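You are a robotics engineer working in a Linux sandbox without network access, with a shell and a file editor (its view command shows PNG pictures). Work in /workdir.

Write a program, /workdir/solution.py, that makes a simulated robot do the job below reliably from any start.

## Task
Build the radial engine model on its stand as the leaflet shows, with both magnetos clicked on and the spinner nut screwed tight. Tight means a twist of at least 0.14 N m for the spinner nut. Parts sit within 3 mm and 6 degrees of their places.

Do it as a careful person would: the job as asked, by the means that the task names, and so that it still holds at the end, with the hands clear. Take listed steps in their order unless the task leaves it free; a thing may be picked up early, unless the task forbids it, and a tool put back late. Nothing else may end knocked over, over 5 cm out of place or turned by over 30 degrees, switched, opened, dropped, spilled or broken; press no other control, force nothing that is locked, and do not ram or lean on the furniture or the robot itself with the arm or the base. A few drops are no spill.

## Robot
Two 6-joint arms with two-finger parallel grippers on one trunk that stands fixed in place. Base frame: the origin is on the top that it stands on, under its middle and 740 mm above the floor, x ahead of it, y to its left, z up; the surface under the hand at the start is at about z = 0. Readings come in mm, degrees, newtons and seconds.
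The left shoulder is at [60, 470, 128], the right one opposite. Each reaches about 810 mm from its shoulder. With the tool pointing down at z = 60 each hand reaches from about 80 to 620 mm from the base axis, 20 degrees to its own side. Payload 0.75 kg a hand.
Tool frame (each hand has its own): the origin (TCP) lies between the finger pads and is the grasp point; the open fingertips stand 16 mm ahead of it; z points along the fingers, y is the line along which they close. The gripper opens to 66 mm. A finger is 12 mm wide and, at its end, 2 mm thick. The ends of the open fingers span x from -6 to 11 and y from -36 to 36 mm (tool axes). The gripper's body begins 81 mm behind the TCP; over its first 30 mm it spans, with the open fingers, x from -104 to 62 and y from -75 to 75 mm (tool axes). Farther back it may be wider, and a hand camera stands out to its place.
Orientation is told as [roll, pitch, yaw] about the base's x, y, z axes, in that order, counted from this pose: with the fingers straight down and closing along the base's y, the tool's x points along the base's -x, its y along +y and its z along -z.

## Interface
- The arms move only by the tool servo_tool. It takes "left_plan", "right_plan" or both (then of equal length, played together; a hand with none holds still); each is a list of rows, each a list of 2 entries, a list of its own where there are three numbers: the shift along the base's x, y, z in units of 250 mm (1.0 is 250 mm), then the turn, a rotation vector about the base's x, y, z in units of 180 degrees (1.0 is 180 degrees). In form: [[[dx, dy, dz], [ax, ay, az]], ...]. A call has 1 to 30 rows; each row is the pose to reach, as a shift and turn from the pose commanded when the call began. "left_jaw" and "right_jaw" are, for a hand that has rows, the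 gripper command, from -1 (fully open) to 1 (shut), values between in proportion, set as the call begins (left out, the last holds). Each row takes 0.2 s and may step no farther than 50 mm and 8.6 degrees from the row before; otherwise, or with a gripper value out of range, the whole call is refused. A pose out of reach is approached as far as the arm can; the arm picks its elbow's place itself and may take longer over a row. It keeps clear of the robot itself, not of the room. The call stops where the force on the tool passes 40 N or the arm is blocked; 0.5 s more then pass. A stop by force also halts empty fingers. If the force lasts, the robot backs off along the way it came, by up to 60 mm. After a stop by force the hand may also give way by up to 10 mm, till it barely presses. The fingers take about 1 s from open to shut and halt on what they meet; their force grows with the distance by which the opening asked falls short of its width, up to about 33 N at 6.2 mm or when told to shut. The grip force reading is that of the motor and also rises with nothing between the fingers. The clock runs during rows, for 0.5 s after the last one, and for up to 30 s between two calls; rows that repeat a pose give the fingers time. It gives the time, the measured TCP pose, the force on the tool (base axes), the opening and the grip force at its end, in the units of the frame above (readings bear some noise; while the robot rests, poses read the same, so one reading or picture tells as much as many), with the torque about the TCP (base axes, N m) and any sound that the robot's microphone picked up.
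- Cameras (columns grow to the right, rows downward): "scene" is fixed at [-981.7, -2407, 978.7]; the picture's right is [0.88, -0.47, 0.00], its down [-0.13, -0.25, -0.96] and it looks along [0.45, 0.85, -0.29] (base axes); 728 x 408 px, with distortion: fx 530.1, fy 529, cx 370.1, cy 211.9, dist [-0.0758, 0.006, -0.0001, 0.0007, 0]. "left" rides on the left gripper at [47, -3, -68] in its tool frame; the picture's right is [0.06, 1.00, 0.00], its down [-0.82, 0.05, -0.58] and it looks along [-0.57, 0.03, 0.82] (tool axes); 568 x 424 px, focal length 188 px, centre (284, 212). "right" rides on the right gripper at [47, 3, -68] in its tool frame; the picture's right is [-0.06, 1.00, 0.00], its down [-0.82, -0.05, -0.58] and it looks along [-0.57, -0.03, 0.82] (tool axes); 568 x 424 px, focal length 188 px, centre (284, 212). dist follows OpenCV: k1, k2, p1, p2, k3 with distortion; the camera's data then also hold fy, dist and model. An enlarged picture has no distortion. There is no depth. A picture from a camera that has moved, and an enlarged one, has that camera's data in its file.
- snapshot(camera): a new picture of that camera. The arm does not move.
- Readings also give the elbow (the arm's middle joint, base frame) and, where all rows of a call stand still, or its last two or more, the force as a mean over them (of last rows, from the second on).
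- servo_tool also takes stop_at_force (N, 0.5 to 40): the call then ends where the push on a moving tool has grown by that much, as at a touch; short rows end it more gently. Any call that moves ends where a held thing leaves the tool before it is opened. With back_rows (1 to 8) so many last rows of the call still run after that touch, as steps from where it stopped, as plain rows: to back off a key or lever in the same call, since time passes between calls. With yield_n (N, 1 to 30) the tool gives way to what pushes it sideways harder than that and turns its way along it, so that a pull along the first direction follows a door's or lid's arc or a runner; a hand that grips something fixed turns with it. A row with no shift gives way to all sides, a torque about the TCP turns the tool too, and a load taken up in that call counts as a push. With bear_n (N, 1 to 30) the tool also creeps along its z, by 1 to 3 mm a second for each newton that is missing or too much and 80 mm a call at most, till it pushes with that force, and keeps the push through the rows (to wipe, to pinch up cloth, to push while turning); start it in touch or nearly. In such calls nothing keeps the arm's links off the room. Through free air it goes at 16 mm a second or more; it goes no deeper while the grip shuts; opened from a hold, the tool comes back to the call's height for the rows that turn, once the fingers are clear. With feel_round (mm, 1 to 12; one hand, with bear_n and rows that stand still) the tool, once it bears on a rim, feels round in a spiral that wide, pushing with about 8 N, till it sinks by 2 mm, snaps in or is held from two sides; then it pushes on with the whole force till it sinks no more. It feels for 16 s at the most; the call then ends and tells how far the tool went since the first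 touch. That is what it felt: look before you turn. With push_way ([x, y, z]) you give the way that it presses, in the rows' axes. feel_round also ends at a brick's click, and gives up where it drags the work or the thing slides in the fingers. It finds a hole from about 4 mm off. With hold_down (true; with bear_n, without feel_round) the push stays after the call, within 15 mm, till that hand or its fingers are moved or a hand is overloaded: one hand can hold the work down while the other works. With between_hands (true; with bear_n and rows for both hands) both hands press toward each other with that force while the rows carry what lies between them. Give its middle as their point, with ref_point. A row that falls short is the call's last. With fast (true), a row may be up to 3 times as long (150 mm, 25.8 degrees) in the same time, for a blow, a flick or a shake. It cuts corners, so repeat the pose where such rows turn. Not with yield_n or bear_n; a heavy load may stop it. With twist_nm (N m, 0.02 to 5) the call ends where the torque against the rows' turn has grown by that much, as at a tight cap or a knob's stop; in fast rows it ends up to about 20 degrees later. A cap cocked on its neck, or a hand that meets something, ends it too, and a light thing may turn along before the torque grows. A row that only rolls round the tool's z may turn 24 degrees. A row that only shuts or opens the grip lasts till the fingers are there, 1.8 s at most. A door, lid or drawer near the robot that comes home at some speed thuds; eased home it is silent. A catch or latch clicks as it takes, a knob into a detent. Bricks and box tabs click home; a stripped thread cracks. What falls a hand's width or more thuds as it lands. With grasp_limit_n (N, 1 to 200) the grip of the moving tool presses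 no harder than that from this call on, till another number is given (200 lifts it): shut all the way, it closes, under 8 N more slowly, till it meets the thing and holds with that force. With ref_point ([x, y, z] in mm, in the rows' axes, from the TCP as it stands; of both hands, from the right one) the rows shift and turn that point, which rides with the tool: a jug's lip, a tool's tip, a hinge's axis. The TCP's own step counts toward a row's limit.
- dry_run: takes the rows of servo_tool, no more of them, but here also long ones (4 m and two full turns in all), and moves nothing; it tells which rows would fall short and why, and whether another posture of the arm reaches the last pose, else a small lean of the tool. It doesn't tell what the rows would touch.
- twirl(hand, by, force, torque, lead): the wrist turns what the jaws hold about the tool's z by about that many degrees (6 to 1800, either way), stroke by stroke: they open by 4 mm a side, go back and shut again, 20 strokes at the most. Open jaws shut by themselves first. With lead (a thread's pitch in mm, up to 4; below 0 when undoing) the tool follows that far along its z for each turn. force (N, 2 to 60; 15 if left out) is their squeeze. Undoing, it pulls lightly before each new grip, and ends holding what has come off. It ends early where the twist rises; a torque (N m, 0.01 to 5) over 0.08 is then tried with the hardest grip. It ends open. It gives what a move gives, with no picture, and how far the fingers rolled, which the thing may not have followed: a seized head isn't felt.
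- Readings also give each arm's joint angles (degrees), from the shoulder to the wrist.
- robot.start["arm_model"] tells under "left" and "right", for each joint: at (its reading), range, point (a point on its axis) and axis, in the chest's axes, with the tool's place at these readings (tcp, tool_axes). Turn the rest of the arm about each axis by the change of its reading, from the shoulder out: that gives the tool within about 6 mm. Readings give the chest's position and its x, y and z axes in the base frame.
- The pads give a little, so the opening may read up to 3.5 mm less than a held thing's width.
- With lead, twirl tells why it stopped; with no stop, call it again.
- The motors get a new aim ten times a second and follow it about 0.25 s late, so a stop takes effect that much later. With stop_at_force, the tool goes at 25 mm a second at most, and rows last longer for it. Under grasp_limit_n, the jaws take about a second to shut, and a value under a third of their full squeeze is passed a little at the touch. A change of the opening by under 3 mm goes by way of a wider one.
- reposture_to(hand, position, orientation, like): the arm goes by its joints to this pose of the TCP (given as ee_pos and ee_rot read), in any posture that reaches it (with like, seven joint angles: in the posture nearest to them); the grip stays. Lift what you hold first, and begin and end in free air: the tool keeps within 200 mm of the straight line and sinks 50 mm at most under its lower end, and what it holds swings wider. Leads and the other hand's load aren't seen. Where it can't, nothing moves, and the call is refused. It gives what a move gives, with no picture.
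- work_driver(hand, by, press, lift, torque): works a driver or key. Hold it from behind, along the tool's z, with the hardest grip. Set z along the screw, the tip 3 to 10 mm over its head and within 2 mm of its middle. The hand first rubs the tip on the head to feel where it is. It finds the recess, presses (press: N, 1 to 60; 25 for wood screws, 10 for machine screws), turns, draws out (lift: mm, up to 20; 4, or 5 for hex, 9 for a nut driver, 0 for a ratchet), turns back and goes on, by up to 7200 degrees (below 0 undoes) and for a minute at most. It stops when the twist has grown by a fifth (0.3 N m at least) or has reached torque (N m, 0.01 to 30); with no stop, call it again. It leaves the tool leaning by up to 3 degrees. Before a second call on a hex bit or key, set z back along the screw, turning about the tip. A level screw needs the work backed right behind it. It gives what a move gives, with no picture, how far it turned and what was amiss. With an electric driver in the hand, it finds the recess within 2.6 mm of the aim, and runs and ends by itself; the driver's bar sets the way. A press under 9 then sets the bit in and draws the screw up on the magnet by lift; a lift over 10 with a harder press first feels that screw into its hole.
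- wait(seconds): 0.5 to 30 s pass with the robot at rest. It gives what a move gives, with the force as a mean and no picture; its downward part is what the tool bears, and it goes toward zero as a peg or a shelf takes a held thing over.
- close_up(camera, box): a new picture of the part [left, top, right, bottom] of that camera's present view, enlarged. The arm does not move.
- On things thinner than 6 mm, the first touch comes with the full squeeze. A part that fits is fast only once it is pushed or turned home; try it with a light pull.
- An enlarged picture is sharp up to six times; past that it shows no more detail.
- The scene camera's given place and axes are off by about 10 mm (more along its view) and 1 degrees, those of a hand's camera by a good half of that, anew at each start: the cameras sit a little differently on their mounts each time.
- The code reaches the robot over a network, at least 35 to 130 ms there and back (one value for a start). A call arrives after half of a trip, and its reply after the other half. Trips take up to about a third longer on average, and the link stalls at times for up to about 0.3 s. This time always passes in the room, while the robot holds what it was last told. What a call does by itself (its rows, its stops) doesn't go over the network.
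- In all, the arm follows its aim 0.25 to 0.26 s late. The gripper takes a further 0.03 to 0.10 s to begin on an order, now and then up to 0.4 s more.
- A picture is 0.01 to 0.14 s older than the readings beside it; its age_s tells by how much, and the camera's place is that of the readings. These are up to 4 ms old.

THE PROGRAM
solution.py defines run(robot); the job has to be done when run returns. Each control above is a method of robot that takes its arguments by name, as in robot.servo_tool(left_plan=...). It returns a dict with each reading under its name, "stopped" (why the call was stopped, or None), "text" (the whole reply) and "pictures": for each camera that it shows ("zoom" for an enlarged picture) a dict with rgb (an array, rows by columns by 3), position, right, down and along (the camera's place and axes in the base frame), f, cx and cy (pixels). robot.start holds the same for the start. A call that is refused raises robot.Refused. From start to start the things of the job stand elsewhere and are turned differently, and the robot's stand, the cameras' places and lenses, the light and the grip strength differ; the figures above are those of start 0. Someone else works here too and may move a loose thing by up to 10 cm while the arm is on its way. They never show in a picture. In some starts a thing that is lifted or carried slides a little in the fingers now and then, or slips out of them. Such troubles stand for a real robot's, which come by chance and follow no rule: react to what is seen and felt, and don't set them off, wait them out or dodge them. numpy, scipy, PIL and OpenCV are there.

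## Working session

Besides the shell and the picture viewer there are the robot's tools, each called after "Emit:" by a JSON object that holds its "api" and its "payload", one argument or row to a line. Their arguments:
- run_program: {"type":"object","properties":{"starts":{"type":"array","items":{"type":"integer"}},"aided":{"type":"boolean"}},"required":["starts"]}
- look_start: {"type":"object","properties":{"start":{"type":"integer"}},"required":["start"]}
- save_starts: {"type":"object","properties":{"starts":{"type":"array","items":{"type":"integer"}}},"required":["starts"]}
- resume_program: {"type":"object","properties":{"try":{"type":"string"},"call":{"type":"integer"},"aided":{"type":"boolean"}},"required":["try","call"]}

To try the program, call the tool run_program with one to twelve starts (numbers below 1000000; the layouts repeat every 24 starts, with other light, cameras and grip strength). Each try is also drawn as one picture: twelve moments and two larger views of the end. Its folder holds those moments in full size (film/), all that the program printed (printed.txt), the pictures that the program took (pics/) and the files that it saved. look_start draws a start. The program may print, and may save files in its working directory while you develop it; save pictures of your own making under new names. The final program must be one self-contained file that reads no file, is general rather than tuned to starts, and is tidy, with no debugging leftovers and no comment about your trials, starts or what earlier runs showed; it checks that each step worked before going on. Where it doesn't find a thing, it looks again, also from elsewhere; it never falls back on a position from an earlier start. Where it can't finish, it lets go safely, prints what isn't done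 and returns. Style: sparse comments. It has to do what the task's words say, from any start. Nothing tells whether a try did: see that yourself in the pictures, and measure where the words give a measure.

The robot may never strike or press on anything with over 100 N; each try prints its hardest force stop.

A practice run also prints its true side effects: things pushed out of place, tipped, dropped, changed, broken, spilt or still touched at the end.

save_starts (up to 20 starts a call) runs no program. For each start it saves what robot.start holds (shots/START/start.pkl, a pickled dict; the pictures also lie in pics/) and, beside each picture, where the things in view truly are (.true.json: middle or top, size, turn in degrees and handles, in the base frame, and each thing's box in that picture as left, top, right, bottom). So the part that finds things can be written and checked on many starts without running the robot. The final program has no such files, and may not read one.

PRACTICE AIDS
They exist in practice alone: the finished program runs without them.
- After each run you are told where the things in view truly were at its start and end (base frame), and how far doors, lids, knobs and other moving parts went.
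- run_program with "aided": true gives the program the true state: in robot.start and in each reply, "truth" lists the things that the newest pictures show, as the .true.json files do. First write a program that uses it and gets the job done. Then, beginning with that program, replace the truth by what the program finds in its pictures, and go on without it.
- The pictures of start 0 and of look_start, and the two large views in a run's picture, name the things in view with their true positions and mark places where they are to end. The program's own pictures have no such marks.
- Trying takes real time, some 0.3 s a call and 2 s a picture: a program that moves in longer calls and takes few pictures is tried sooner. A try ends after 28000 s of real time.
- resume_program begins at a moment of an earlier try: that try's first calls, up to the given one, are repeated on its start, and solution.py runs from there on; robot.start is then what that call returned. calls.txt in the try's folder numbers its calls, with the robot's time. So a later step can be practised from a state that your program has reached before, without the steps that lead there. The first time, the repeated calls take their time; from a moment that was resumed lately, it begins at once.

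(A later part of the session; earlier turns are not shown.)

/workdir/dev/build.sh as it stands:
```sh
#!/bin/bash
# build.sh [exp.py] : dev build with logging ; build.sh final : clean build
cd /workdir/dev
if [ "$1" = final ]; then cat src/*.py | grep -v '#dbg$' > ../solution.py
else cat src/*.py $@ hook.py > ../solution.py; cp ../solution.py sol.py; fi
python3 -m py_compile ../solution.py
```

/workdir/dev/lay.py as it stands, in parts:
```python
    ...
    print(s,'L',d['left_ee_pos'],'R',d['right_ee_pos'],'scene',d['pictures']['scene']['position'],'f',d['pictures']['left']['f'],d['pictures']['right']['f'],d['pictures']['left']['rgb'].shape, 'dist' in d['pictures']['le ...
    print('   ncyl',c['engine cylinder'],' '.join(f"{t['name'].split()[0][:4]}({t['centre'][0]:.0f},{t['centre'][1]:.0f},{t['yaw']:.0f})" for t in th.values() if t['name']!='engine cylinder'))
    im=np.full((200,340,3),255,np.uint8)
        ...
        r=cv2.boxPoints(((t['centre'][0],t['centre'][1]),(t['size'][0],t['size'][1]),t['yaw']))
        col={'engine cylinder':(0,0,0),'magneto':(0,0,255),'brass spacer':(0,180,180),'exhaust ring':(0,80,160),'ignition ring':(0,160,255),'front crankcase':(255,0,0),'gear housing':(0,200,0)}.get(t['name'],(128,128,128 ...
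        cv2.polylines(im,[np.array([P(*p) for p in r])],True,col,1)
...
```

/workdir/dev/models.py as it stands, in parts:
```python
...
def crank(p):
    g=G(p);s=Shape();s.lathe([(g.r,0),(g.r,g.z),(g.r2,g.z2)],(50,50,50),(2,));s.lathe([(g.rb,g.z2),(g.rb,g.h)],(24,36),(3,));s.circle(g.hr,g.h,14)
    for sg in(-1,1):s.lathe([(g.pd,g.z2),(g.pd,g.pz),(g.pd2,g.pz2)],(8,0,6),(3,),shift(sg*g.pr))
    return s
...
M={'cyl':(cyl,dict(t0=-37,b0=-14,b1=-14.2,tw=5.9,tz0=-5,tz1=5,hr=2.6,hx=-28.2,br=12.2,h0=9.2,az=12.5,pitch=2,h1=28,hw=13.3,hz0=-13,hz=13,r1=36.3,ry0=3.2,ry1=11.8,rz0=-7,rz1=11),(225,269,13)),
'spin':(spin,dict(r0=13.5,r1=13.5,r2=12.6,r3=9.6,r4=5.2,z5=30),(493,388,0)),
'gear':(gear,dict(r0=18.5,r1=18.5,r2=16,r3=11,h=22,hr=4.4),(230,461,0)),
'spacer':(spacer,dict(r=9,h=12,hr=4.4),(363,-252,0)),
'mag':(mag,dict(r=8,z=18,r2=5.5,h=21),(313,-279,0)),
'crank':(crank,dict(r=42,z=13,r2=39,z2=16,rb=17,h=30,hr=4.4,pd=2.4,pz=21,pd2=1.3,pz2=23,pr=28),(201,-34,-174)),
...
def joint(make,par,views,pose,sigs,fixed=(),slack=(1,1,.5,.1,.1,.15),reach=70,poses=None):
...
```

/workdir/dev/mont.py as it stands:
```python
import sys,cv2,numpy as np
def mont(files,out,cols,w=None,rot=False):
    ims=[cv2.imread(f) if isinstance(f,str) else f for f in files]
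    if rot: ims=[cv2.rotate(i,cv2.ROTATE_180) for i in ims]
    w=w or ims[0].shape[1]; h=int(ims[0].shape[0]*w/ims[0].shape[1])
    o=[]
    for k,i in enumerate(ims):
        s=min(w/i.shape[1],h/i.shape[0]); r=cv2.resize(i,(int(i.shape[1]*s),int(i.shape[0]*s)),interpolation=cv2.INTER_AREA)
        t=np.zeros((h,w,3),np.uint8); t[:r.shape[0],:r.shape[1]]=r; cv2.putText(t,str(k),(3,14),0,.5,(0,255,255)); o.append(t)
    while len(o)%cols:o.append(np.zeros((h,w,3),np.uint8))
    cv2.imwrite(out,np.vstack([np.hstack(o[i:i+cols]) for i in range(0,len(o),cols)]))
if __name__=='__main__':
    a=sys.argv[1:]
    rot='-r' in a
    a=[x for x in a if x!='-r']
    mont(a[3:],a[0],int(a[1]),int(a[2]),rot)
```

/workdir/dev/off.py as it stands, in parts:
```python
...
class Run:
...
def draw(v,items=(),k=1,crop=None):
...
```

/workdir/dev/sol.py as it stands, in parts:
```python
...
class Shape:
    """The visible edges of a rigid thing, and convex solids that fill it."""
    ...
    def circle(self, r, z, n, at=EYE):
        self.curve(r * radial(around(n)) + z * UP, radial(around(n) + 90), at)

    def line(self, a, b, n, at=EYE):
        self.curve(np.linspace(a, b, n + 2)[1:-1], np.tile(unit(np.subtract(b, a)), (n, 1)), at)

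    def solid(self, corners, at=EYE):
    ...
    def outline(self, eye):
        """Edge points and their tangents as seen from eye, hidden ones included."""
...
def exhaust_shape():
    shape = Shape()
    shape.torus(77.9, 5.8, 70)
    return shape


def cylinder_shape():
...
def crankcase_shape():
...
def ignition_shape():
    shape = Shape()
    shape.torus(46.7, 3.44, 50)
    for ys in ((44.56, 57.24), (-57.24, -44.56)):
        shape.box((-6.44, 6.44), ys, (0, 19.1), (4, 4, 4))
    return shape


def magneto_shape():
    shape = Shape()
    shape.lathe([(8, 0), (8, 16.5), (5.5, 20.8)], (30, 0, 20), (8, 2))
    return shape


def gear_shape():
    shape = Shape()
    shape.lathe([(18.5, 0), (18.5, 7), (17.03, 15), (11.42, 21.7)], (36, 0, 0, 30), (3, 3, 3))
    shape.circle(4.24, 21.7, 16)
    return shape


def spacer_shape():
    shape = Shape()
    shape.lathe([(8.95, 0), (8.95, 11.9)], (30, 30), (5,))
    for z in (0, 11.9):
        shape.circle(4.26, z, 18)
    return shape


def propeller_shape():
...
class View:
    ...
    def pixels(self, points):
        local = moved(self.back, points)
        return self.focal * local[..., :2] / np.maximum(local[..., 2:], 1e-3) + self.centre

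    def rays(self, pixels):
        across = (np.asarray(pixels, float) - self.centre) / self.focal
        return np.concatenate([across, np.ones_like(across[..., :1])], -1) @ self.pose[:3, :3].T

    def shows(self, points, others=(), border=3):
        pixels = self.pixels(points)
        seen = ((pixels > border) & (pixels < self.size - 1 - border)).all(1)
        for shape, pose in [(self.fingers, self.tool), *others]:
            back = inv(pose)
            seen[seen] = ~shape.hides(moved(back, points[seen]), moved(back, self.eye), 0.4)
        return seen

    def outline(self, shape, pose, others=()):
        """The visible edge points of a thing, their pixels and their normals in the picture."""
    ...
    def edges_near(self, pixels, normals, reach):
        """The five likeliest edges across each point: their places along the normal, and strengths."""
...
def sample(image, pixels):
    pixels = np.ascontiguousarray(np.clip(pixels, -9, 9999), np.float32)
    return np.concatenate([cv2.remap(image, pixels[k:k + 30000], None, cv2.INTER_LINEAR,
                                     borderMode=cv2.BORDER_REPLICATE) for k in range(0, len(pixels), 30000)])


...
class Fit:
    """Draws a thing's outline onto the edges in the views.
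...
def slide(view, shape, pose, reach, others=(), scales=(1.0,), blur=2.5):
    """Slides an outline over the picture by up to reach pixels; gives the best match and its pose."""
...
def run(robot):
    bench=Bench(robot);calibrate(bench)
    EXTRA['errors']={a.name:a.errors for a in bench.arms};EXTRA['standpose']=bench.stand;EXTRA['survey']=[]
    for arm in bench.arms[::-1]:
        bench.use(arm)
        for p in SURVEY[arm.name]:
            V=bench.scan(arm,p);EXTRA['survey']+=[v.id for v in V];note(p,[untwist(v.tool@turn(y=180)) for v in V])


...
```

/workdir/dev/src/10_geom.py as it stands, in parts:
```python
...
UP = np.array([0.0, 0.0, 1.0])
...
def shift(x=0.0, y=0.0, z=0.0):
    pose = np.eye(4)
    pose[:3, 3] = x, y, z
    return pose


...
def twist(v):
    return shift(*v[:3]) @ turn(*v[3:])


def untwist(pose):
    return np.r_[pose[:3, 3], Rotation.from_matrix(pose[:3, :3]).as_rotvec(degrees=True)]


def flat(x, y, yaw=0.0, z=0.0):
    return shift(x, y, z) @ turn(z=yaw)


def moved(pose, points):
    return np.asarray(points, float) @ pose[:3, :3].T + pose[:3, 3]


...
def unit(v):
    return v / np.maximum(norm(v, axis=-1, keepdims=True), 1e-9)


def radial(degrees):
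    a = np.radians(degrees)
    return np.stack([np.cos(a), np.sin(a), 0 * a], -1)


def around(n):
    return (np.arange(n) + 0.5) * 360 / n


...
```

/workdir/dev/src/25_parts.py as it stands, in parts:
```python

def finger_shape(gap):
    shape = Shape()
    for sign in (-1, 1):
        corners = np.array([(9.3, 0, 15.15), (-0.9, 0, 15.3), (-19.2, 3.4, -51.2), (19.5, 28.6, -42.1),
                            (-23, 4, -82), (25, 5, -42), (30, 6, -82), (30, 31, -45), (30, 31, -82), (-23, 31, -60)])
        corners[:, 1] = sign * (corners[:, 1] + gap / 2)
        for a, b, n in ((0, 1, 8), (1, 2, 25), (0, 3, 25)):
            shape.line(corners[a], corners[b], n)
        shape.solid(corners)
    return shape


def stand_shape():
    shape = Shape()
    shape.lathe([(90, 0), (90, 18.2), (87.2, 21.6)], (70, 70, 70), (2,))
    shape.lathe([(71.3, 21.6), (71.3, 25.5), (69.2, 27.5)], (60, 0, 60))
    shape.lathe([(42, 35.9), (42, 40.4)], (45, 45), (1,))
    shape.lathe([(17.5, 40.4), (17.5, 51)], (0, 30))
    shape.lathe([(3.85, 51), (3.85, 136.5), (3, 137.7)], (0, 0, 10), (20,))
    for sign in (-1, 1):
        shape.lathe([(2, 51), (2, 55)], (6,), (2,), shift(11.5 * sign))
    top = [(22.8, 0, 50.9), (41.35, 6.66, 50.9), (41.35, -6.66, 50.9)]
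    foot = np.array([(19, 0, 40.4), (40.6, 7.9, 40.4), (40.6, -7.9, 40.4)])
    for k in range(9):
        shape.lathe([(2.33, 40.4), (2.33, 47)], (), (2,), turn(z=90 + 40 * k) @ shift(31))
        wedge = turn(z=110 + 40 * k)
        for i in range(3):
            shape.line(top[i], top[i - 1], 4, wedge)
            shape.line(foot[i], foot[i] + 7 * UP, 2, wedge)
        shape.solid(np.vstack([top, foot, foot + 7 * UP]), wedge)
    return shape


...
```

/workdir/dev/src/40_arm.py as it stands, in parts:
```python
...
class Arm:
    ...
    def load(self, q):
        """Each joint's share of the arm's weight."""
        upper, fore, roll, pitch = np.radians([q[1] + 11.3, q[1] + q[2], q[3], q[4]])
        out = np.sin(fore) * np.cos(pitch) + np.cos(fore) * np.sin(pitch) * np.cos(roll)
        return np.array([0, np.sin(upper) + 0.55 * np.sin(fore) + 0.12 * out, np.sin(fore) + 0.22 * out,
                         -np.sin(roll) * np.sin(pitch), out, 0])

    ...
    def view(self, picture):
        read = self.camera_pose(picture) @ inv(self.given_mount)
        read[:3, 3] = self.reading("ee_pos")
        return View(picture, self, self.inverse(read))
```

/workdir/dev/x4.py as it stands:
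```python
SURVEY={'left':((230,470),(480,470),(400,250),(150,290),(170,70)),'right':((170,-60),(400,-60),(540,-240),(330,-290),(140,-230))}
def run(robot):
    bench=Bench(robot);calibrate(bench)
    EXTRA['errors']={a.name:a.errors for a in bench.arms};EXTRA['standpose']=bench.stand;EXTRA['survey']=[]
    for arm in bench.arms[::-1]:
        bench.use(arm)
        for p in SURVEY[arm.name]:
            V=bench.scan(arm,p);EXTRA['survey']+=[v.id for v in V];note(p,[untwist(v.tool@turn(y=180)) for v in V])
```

```bash
cd /workdir/dev; cat > t.py <<'E'
from models import *
R=[Run(d) for d in sorted(glob.glob('/workdir/runs/01[01]*')) if 'start23' not in d]
C0=np.array([(9.3, 0, 15.15), (-0.9, 0, 15.3), (-19.2, 3.4, -51.2), (19.5, 28.6, -42.1)])
def fs(C,gap):
    s=Shape()
    for sign in(-1,1):
        c=C.copy();c[:,1]=sign*(c[:,1]+gap/2)
        for a,b,n in((0,1,8),(1,2,25),(0,3,25)):s.line(c[a],c[b],n)
    return s
D=[];ims=[]
for r in R:
    for i in r.extra['fing']:
        v=r.view(i,r.extra['errors']);s=fs(C0,v.gap);p=slide(v,s,v.tool,20,None)[1]
        f=Fit([v],s,p,(3,3,3,.1,.1,.1),(6,4,3,2,1.5,1),None,about=v.pose,expected=v.tool)
        print(r.dir[-7:],v.arm.name,round(v.gap,1),round(f.quality,2),untwist(inv(v.tool)@f.pose),v.arm.errors[12:18]);D.append([v,f.pose])
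        if len(ims)<4:
            im=v.rgb[...,::-1].astype(np.uint8).copy()
            for u in v.outline(s,f.pose,None)[1]:cv2.circle(im,tuple(int(x) for x in u*16),16,(0,255,0),-1,cv2.LINE_AA,4)
            g=np.mgrid[0:568:8,0:424:8].reshape(2,-1).T
            for u in g[~v.shows(v.eye+300*v.rays(g))]:im[u[1],u[0]]=(0,0,255)
            ims.append(im)
mont(ims,'m.png',2,568)
E
python3 t.py
```

```text
_start4 left 19.6 0.61 [ 0.2  -0.29 -0.98  0.02  0.14 -0.03] [ 1.26  0.19  0.14  0.06 -0.38 -0.35]
_start4 left 43.5 0.8 [ 0.31 -0.27 -1.54  0.01 -0.07 -0.06] [ 1.26  0.19  0.14  0.06 -0.38 -0.35]
_start4 right 20.6 0.66 [ 1.26 -0.02 -2.39  0.02  0.09 -0.05] [ 0.98 -6.52 14.18 -0.53 -0.06 -0.19]
_start4 right 43.6 0.81 [ 0.3  -0.02 -0.23  0.17 -0.03 -0.11] [ 0.98 -6.52 14.18 -0.53 -0.06 -0.19]
_start0 left 19.5 0.58 [ 0.71 -0.2  -1.69 -0.01  0.09 -0.01] [ 0.28  0.15 -1.95 -0.   -0.32 -0.36]
_start0 left 43.4 0.78 [ 0.65 -0.12 -1.75  0.01 -0.11  0.  ] [ 0.28  0.15 -1.95 -0.   -0.32 -0.36]
_start0 right 19.6 0.56 [ 1.37 -0.62 -3.63 -0.09  0.05  0.07] [-4.57  3.42 -3.62 -0.22  0.07 -0.12]
_start0 right 43.5 0.76 [ 0.77 -0.49 -2.2  -0.18 -0.12  0.25] [-4.57  3.42 -3.62 -0.22  0.07 -0.12]
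start10 left 20.4 0.64 [ 0.6   0.04 -2.2   0.07  0.1  -0.05] [ 4.28 -2.47 12.31  0.44  0.68  0.19]
start10 left 44.4 0.76 [ 0.36  0.2  -1.83  0.06 -0.09 -0.06] [ 4.28 -2.47 12.31  0.44  0.68  0.19]
start10 right 19.9 0.49 [ 3.31 -0.03 -7.89  0.02 -0.06 -0.04] [-3.66  3.19  4.12  0.31 -0.56 -0.42]
start10 right 44.2 0.78 [ 0.98 -0.1  -1.57 -0.   -0.17 -0.06] [-3.66  3.19  4.12  0.31 -0.56 -0.42]
start11 left 20.3 0.55 [ 0.49 -0.49 -1.81 -0.02  0.11  0.04] [ 2.29 -2.41  1.29  0.02 -0.08 -0.09]
start11 left 44.5 0.72 [ 0.66 -0.42 -2.56 -0.1  -0.07  0.05] [ 2.29 -2.41  1.29  0.02 -0.08 -0.09]
start11 right 19.5 0.54 [ 0.93 -0.38 -0.18  0.03  0.06 -0.03] [-1.49  1.43 -3.42 -0.33 -0.    0.15]
start11 right 43.1 0.71 [ 1.23 -0.3  -1.09  0.04 -0.08  0.03] [-1.49  1.43 -3.42 -0.33 -0.    0.15]
start17 left 20.5 0.45 [ 1.08 -0.85 -3.09 -0.02 -0.   -0.02] [-1.34  4.95 -7.71  0.19 -0.42 -0.15]
start17 left 44.3 0.68 [ 0.53 -0.56 -1.67  0.01 -0.13  0.09] [-1.34  4.95 -7.71  0.19 -0.42 -0.15]
start17 right 20.6 0.52 [ 0.26 -0.62  0.68  0.   -0.03 -0.09] [ 2.96  1.93  0.56 -0.71 -0.    0.02]
start17 right 44.4 0.71 [ 0.28 -0.34  0.37  0.12 -0.14 -0.08] [ 2.96  1.93  0.56 -0.71 -0.    0.02]
start19 left 19.7 0.59 [ 2.7  -1.31 -7.75  0.19  0.03 -0.04] [-5.86  1.71 -5.87 -0.03  0.1   0.37]
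start19 left 43.6 0.75 [ 0.15 -0.54 -1.33 -0.11 -0.05  0.19] [-5.86  1.71 -5.87 -0.03  0.1   0.37]
start19 right 20.5 0.6 [ 1.    0.23 -1.24  0.08 -0.12 -0.05] [-2.25  9.18  7.12 -0.24  0.13  0.38]
start19 right 44.5 0.78 [ 0.72  0.1  -0.46  0.02 -0.16 -0.12] [-2.25  9.18  7.12 -0.24  0.13  0.38]
_start2 left 20.5 0.55 [ 0.63 -0.13 -2.24  0.04  0.08 -0.  ] [ 0.02  1.43  1.45  0.39 -0.23 -0.39]
_start2 left 43.6 0.79 [ 0.34 -0.17 -1.64  0.06 -0.08 -0.02] [ 0.02  1.43  1.45  0.39 -0.23 -0.39]
_start2 right 20.7 0.52 [ 2.61 -0.15 -4.01  0.03 -0.03 -0.01] [-4.17  1.16 -2.18 -0.38 -0.26 -0.06]
_start2 right 43.3 0.74 [ 1.68 -0.32 -1.68  0.1  -0.16 -0.09] [-4.17  1.16 -2.18 -0.38 -0.26 -0.06]
start20 left 20.5 0.58 [ 0.37 -0.15 -0.98 -0.02 -0.05  0.12] [-4.61  4.36 10.47 -0.23 -0.58 -0.11]
start20 left 44.6 0.79 [ 0.16 -0.41 -0.42 -0.17 -0.13  0.1 ] [-4.61  4.36 10.47 -0.23 -0.58 -0.11]
start20 right 19.6 0.47 [ 2.86 -0.51 -6.54 -0.02  0.05  0.06] [-6.68  4.4  -6.14  0.47 -0.19  0.51]
start20 right 44.0 0.74 [ 0.64 -0.23 -1.11 -0.15 -0.1   0.22] [-6.68  4.4  -6.14  0.47 -0.19  0.51]
_start8 left 20.4 0.58 [-0.23 -0.55 -0.47 -0.14  0.03  0.1 ] [-1.21  5.47 -5.77 -0.25  0.09  0.03]
_start8 left 44.7 0.79 [-0.12 -0.54 -1.02 -0.1  -0.12  0.19] [-1.21  5.47 -5.77 -0.25  0.09  0.03]
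_start8 right 19.9 0.56 [ 0.53 -0.02  0.27  0.06  0.11 -0.05] [ 0.99 -3.84 -5.58  0.    0.11 -0.07]
_start8 right 43.8 0.73 [ 1.01  0.15 -1.15 -0.02 -0.06 -0.07] [ 0.99 -3.84 -5.58  0.    0.11 -0.07]
_start9 left 19.6 0.51 [ 0.33 -0.1  -1.85 -0.02  0.05 -0.  ] [-5.26  5.16 -5.78  0.45  0.35  0.63]
_start9 left 43.8 0.67 [ 0.43 -0.52 -2.58  0.05 -0.05 -0.09] [-5.26  5.16 -5.78  0.45  0.35  0.63]
_start9 right 20.6 0.56 [ 1.75  0.23 -4.26 -0.11  0.02  0.06] [ 1.69  0.15  4.49  0.24 -0.15 -0.26]
_start9 right 44.5 0.75 [ 0.24 -0.04 -0.38  0.01 -0.07  0.06] [ 1.69  0.15  4.49  0.24 -0.15 -0.26]
```

View /workdir/dev/m.png

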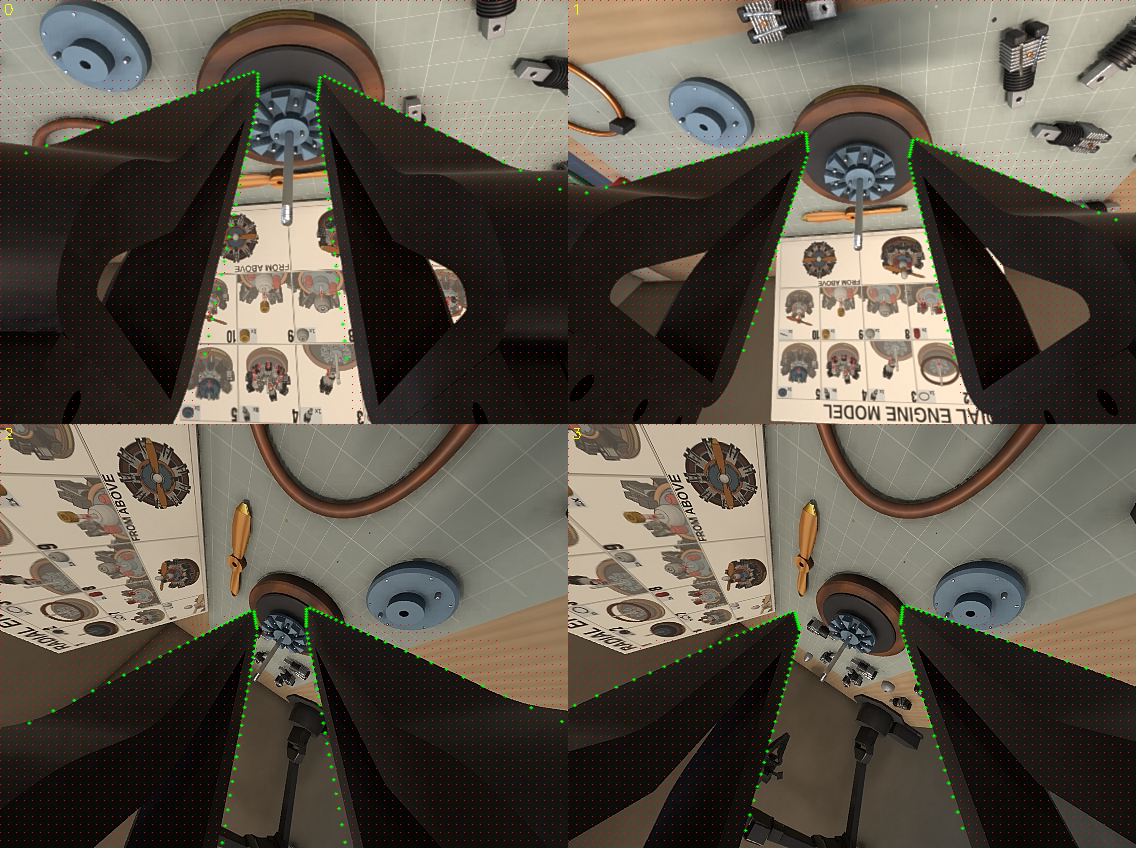

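```bash
cd /workdir/dev; cat > t.py <<'E'
from models import *
R=[Run(d) for d in sorted(glob.glob('/workdir/runs/01[01]*')) if 'start23' not in d]
C=np.array([(9.8, 0, 14.2), (-0.4, 0, 14.3), (-16, 4.5, -35), (18.5, 23, -30)])
def pts(C,gap):
    o=[];t=[]
    for sign in(-1,1):
        c=C.copy();c[:,1]=sign*(c[:,1]+gap/2)
        for a,b,n in((0,1,8),(1,2,25),(0,3,25)):o.append(np.linspace(c[a],c[b],n+2)[1:-1]);t.append(np.tile(unit(c[b]-c[a]),(n,1)))
    return np.vstack(o),np.vstack(t)
V=[r.view(i,r.extra['errors']) for r in R for i in r.extra['fing']];N=len(V)
S=np.array([.4,.4,1.5,.1,.1,.1])
def un(x): 
    c=C.copy().ravel();c[[0,1,2,3,4,5,6,7,9,10]]+=x[:10];return c.reshape(4,3),x[10:10+N]*.2,x[10+N:].reshape(-1,6)*S
x=np.zeros(10+N+3*N)
for sig in(8,5,3,2,1.2,1):
    c,g,m=un(x);A=[]
    for k,v in enumerate(V):
        P,T=pts(c,v.gap+g[k]);p=v.tool@twist(m[k//2]);u=v.pixels(moved(p,P));n=unit(v.pixels(moved(p,P+.05*T))-u)[:,::-1]*[1,-1]
        pl,st=v.edges_near(u,n,2.5*sig+1);w=st*np.exp(-.5*((pl-(u*n).sum(1,keepdims=True))/sig)**2);j=w.argmax(1);w=w.max(1)*((u>4)&(u<v.size-5)).all(1)
        A.append((n,pl[np.arange(len(j)),j],w/(w+.3)))
    def res(x):
        c,g,m=un(x)
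        return np.concatenate([x[:10]/5,x[10:]]+[((v.pixels(moved(v.tool@twist(m[k//2]),pts(c,v.gap+g[k])[0]))*A[k][0]).sum(1)-A[k][1])*A[k][2]/sig for k,v in enumerate(V)])
    o=least_squares(res,x,max_nfev=3);x=o.x
c,g,m=un(x);print(c,g,m[:,:3].T,m.std(0),np.std(o.fun[len(x):]),np.mean([a[2].mean() for a in A]),sep='\n')
print(np.array([v.gap for v in V])+g)
E
python3 t.py
```

```text
[[  8.59   0.3   17.07]
 [ -0.77  -0.19  14.79]
 [-19.41   5.07 -35.  ]
 [ 17.52  22.47 -30.  ]]
[-0.06 -0.01 -0.02 -0.06 -0.01  0.01 -0.04  0.05  0.05 -0.01  0.22  0.02  0.04 -0.03 -0.04  0.11 -0.09  0.04 -0.15 -0.06  0.03 -0.02 -0.04  0.05  0.05 -0.04 -0.05  0.23 -0.03 -0.01  0.21 -0.11 -0.
 -0.13 -0.04  0.03  0.14 -0.06 -0.1  -0.02]
[[-0.29 -0.04 -0.05  0.09 -0.14  0.47 -0.22  0.49 -0.09 -0.2  -0.24  0.43 -0.17  0.81 -0.1   0.07 -0.55  0.12 -0.27 -0.15]
 [-0.22 -0.23 -0.04 -0.42 -0.01 -0.07 -0.46 -0.42 -0.48 -0.64 -0.29  0.11 -0.1  -0.36 -0.1   0.02 -0.4  -0.1  -0.05 -0.19]
 [-0.12  0.32 -0.2  -0.61 -0.72 -0.37 -0.58  0.56 -0.16  1.47 -0.53  0.26 -0.53  0.22  0.17  0.39  0.05  0.73 -0.65  0.41]]
[0.32 0.2  0.55 0.09 0.05 0.14]
0.23298677445599492
0.7949864299582357
[19.54 43.49 20.58 43.54 19.49 43.41 19.56 43.55 20.45 44.39 20.12 44.22 20.34 44.47 19.46 43.21 20.41 44.34 20.45 44.34 19.73 43.58 20.46 44.55 20.55 43.56 20.65 43.53 20.47 44.59 19.81 43.89 20.4
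 44.57 19.86 43.83 19.74 43.74 20.5  44.48]
```

```bash
cd /workdir/dev; python3 - <<'E'
p='src/25_parts.py';s=open(p).read()
a=s.index("def finger_shape");b=s.index("def stand_shape")
s=s[:a]+'''def finger_shape(gap):
    shape = Shape()
    corners = np.array([(9.3, 0.2, 16), (-0.8, -0.1, 15), (-27, 7, -56), (19.5, 27.5, -41), (22, 5.5, -44),
                        (23, 29, -52), (22, 29, -80), (22, 7, -80), (-25, 29, -58), (-25, 7, -80)])
    for sign in (-1, 1):
        shape.solid((corners + [0, gap / 2, 0]) * [1, sign, 1])
    return shape


'''+s[b:]
open(p,'w').write(s)
E
./build.sh x4.py; cat > t.py <<'E'
from off import *
ims=[]
for d in('011_start17','011_start20'):
    r=Run(d)
    for i in r.extra['survey']:
        v=r.view(i);im=v.rgb[...,::-1].astype(np.uint8).copy();g=np.mgrid[0:1136:16,0:848:16].reshape(2,-1).T
        for u in g[~v.shows(v.eye+300*v.rays(g),border=-1)]:cv2.circle(im,tuple(map(int,u)),2,(0,0,255),-1)
        ims.append(im)
mont(ims,'m.png',4,450,True)
E
python3 t.py
```

```text
(no output)
```

View /workdir/dev/m.png

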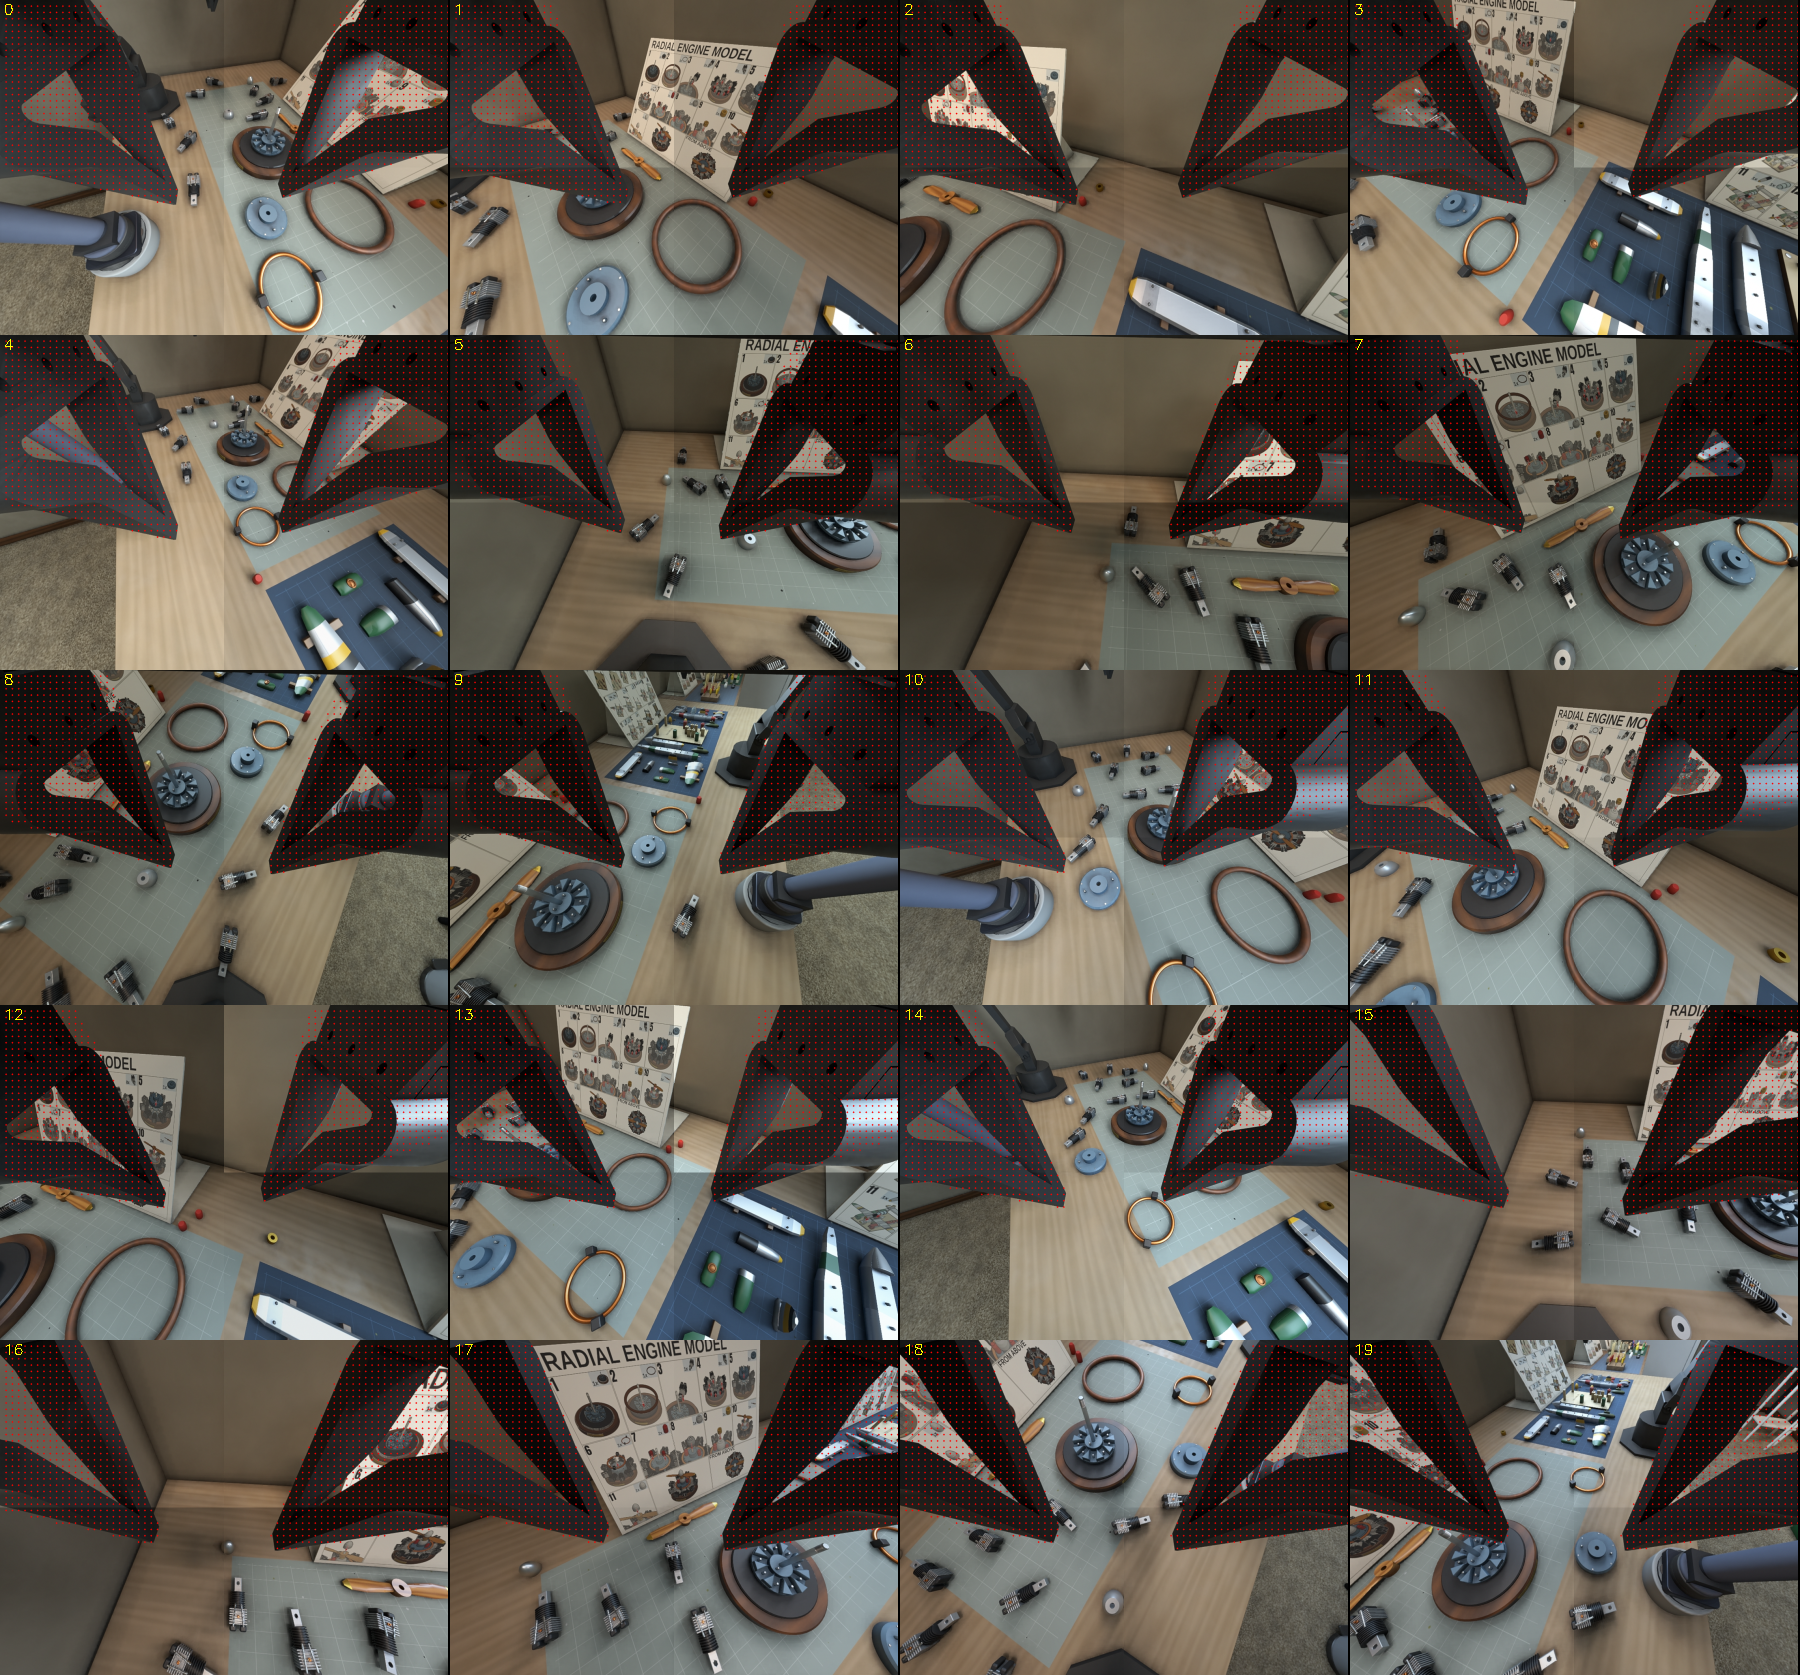

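```bash
cd /workdir/dev; cat >> off.py <<'E'
import json,re
def truth(r):
    s=int(re.search(r'start(\d+)',r.dir)[1])%24;T={}
    for f in glob.glob(f'/workdir/shots/{s}/pics/*.true.json'):
        for t in json.load(open(f))['things']: T[(t['name'],tuple(t['centre']))]=t
    return [(t['name'],flat(*t['centre'][:2],t['yaw'])) for t in T.values()]
E
cat > t.py <<'E'
from off import *
ring=lambda r,z,n:list(r*radial(around(n))+z*UP)
SP={'engine cylinder':(cylinder_shape(),{'barrel':[(-8,0,18),(-2,0,16)],'tab':[(-20,0,16),(-34,0,15)],'head':[(14,8,22),(24,-8,22)]}),
'exhaust ring':(exhaust_shape(),{'exh':ring(78,7,4)}),'ignition ring':(ignition_shape(),{'ign':ring(46.7,4,4)}),'front crankcase':(crankcase_shape(),{'crank':ring(30,15,4)}),
'gear housing':(gear_shape(),{'geartop':ring(8,21.7,3),'gearside':ring(15,12,3)}),'brass spacer':(spacer_shape(),{'spacer':ring(6.6,11.9,4)}),'magneto':(magneto_shape(),{'mag':ring(3,12,4)}),'wooden propeller':(propeller_shape(),{'prop':[(x,0,7) for x in(-70,-35,35,70)]})}
D={}
for d in sorted(glob.glob('/workdir/runs/01[01]*')):
    if 'start23' in d:continue
    r=Run(d);T=truth(r);off=r.extra['standpose'][:3,3]-[p for n,p in T if 'stand' in n][0][:3,3]
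    for i in r.extra['survey']:
        v=r.view(i);g=np.log(v.tones.mean(2)+8);bg=cv2.resize(cv2.medianBlur((40*g[::4,::4]).astype(np.uint8),31),tuple(v.size)).astype(np.float32)/40
        lg=np.log(v.tones+8);F=np.dstack([lg[...,0]-lg[...,1],lg[...,2]-lg[...,1],g-bg])
        for n,p in T:
            if n not in SP:continue
            p=shift(*off)@p
            if unit(v.eye-p[:3,3])[2]<.65 or not v.shows(moved(p,SP[n][0].corners)).all():continue
            p=slide(v,SP[n][0],p,6,blur=1.5)[1]
            for k,P in SP[n][1].items():D.setdefault(k,[]).extend(sample(F,v.pixels(moved(p,P))[None])[0])
            if 'cyl' in n or 'spacer' in n: D.setdefault('ground',[]).extend(sample(F,v.pixels(moved(p,[(-25,35,0)]))[None])[0])
im=np.full((700,1300,3),255,np.uint8);rs=np.random.RandomState(3)
for j,(k,a) in enumerate(D.items()):
    a=np.array(a);print(k.ljust(9),len(a),*[np.percentile(a[:,c],[3,50,97]) for c in range(3)]);c=tuple(int(x) for x in cv2.cvtColor(np.uint8([[[j*14,255,230 if j%2 else 140]]]),cv2.COLOR_HSV2BGR)[0,0])
    for x in a:cv2.circle(im,(int(300+x[0]*700),int(150-x[1]*400)),2,c,-1)
    cv2.putText(im,k,(1150,400+22*j),0,.7,c,2)
cv2.imwrite('m.png',im)
E
python3 t.py
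```

```text
barrel    330 [-0.03  0.04  0.11] [-0.1  -0.03  0.04] [-1.27 -0.64 -0.22]
tab       330 [-0.04  0.02  0.09] [-0.09 -0.01  0.05] [-1.14  0.23  0.74]
head      330 [-0.04  0.03  0.09] [-0.11 -0.02  0.05] [-0.57  0.04  0.49]
ground    190 [-0.14  0.02  0.23] [-0.29 -0.12  0.16] [-0.17  0.03  0.16]
crank     152 [-0.24 -0.16 -0.08] [0.05 0.11 0.18] [-0.18  0.    0.17]
spacer    100 [0.08 0.22 0.34] [-1.01 -0.79 -0.53] [-0.63 -0.21  0.57]
prop      68 [0.22 0.35 0.48] [-0.69 -0.54 -0.24] [-0.25 -0.    0.27]
exh       56 [0.25 0.34 0.42] [-0.3  -0.22 -0.11] [-0.64 -0.4  -0.07]
mag       44 [0.8  1.14 1.25] [-0.28 -0.19 -0.06] [-0.63 -0.39 -0.11]
ign       76 [0.09 0.33 0.56] [-0.73 -0.43 -0.12] [-0.67 -0.    0.33]
geartop   42 [-0.03  0.02  0.09] [-0.09 -0.02  0.03] [0.09 0.2  0.65]
gearside  42 [-0.06  0.02  0.13] [-0.11 -0.04  0.04] [-0.27 -0.09  0.27]
```

View /workdir/dev/m.png

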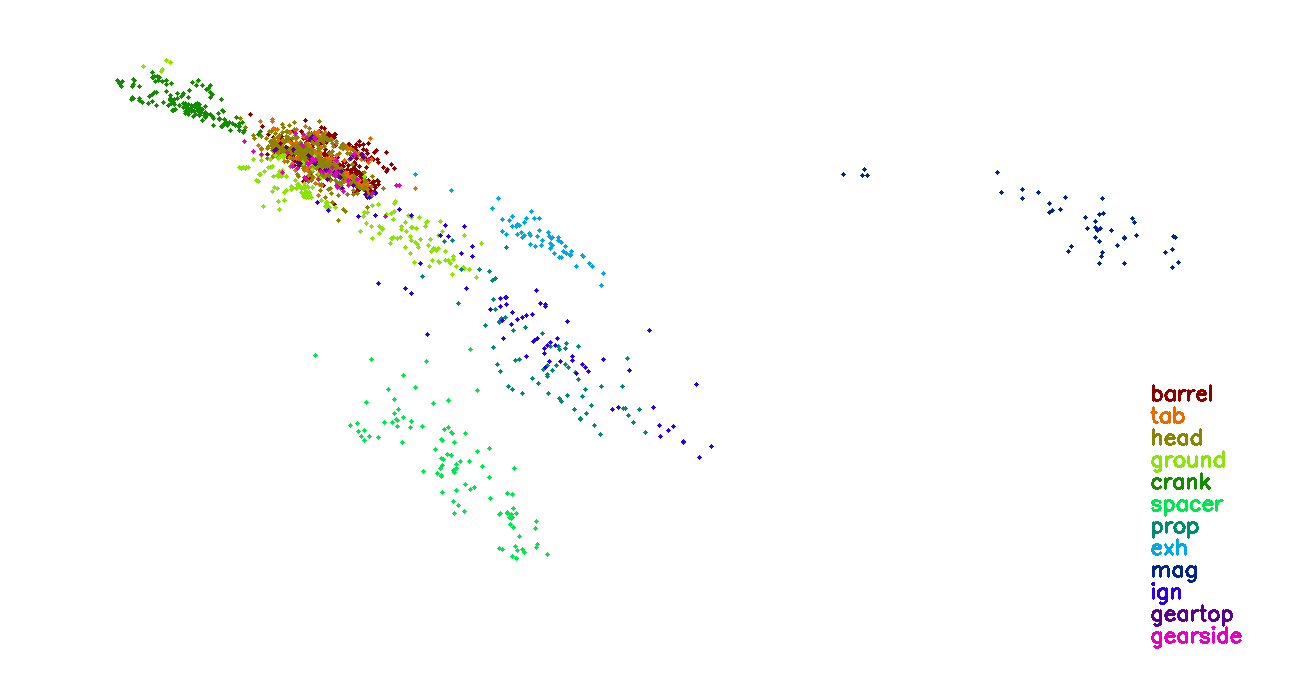

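```bash
cd /workdir/dev; cat > t.py <<'E'
from models import *
r=Run('008');E=pickle.load(open('o11.pkl','rb'))[1];V=[r.view(i,E) for i in r.extra['crank']]
def c2(p):
    s=crank(p)
    for a in range(30,360,60):s.circle(p['bd'],p['bz'],8,shift(*p['br']*radial(a)))
    return s
par,sh,pose,P,q=joint(c2,dict(M['crank'][1],pr=28.95,bd=1.5,bz=17,br=36),V,flat(201,-34,-174),(5,5,4,4,3,3,3,2,2,2,1.5,1.5,1.5));print({k:round(float(v),2) for k,v in par.items()},q,untwist(pose))
mont([draw(v,[(sh,p)]) for v,p in zip(V,P)][:2]+[draw(V[2])],'m.png',3,568)
E
python3 t.py
```

```text
{'r': 41.89, 'z': 12.3, 'r2': 38.92, 'z2': 15.9, 'rb': 16.95, 'h': 29.78, 'hr': 4.24, 'pd': 2.46, 'pz': 21.0, 'pd2': 1.01, 'pz2': 22.2, 'pr': 28.95, 'bd': 0.71, 'bz': 15.25, 'br': 36.51} [0.69, 0.77, 0.7, 0.77, 0.69] [ 195.61  -34.71    0.     -0.     -0.   -173.67]
```

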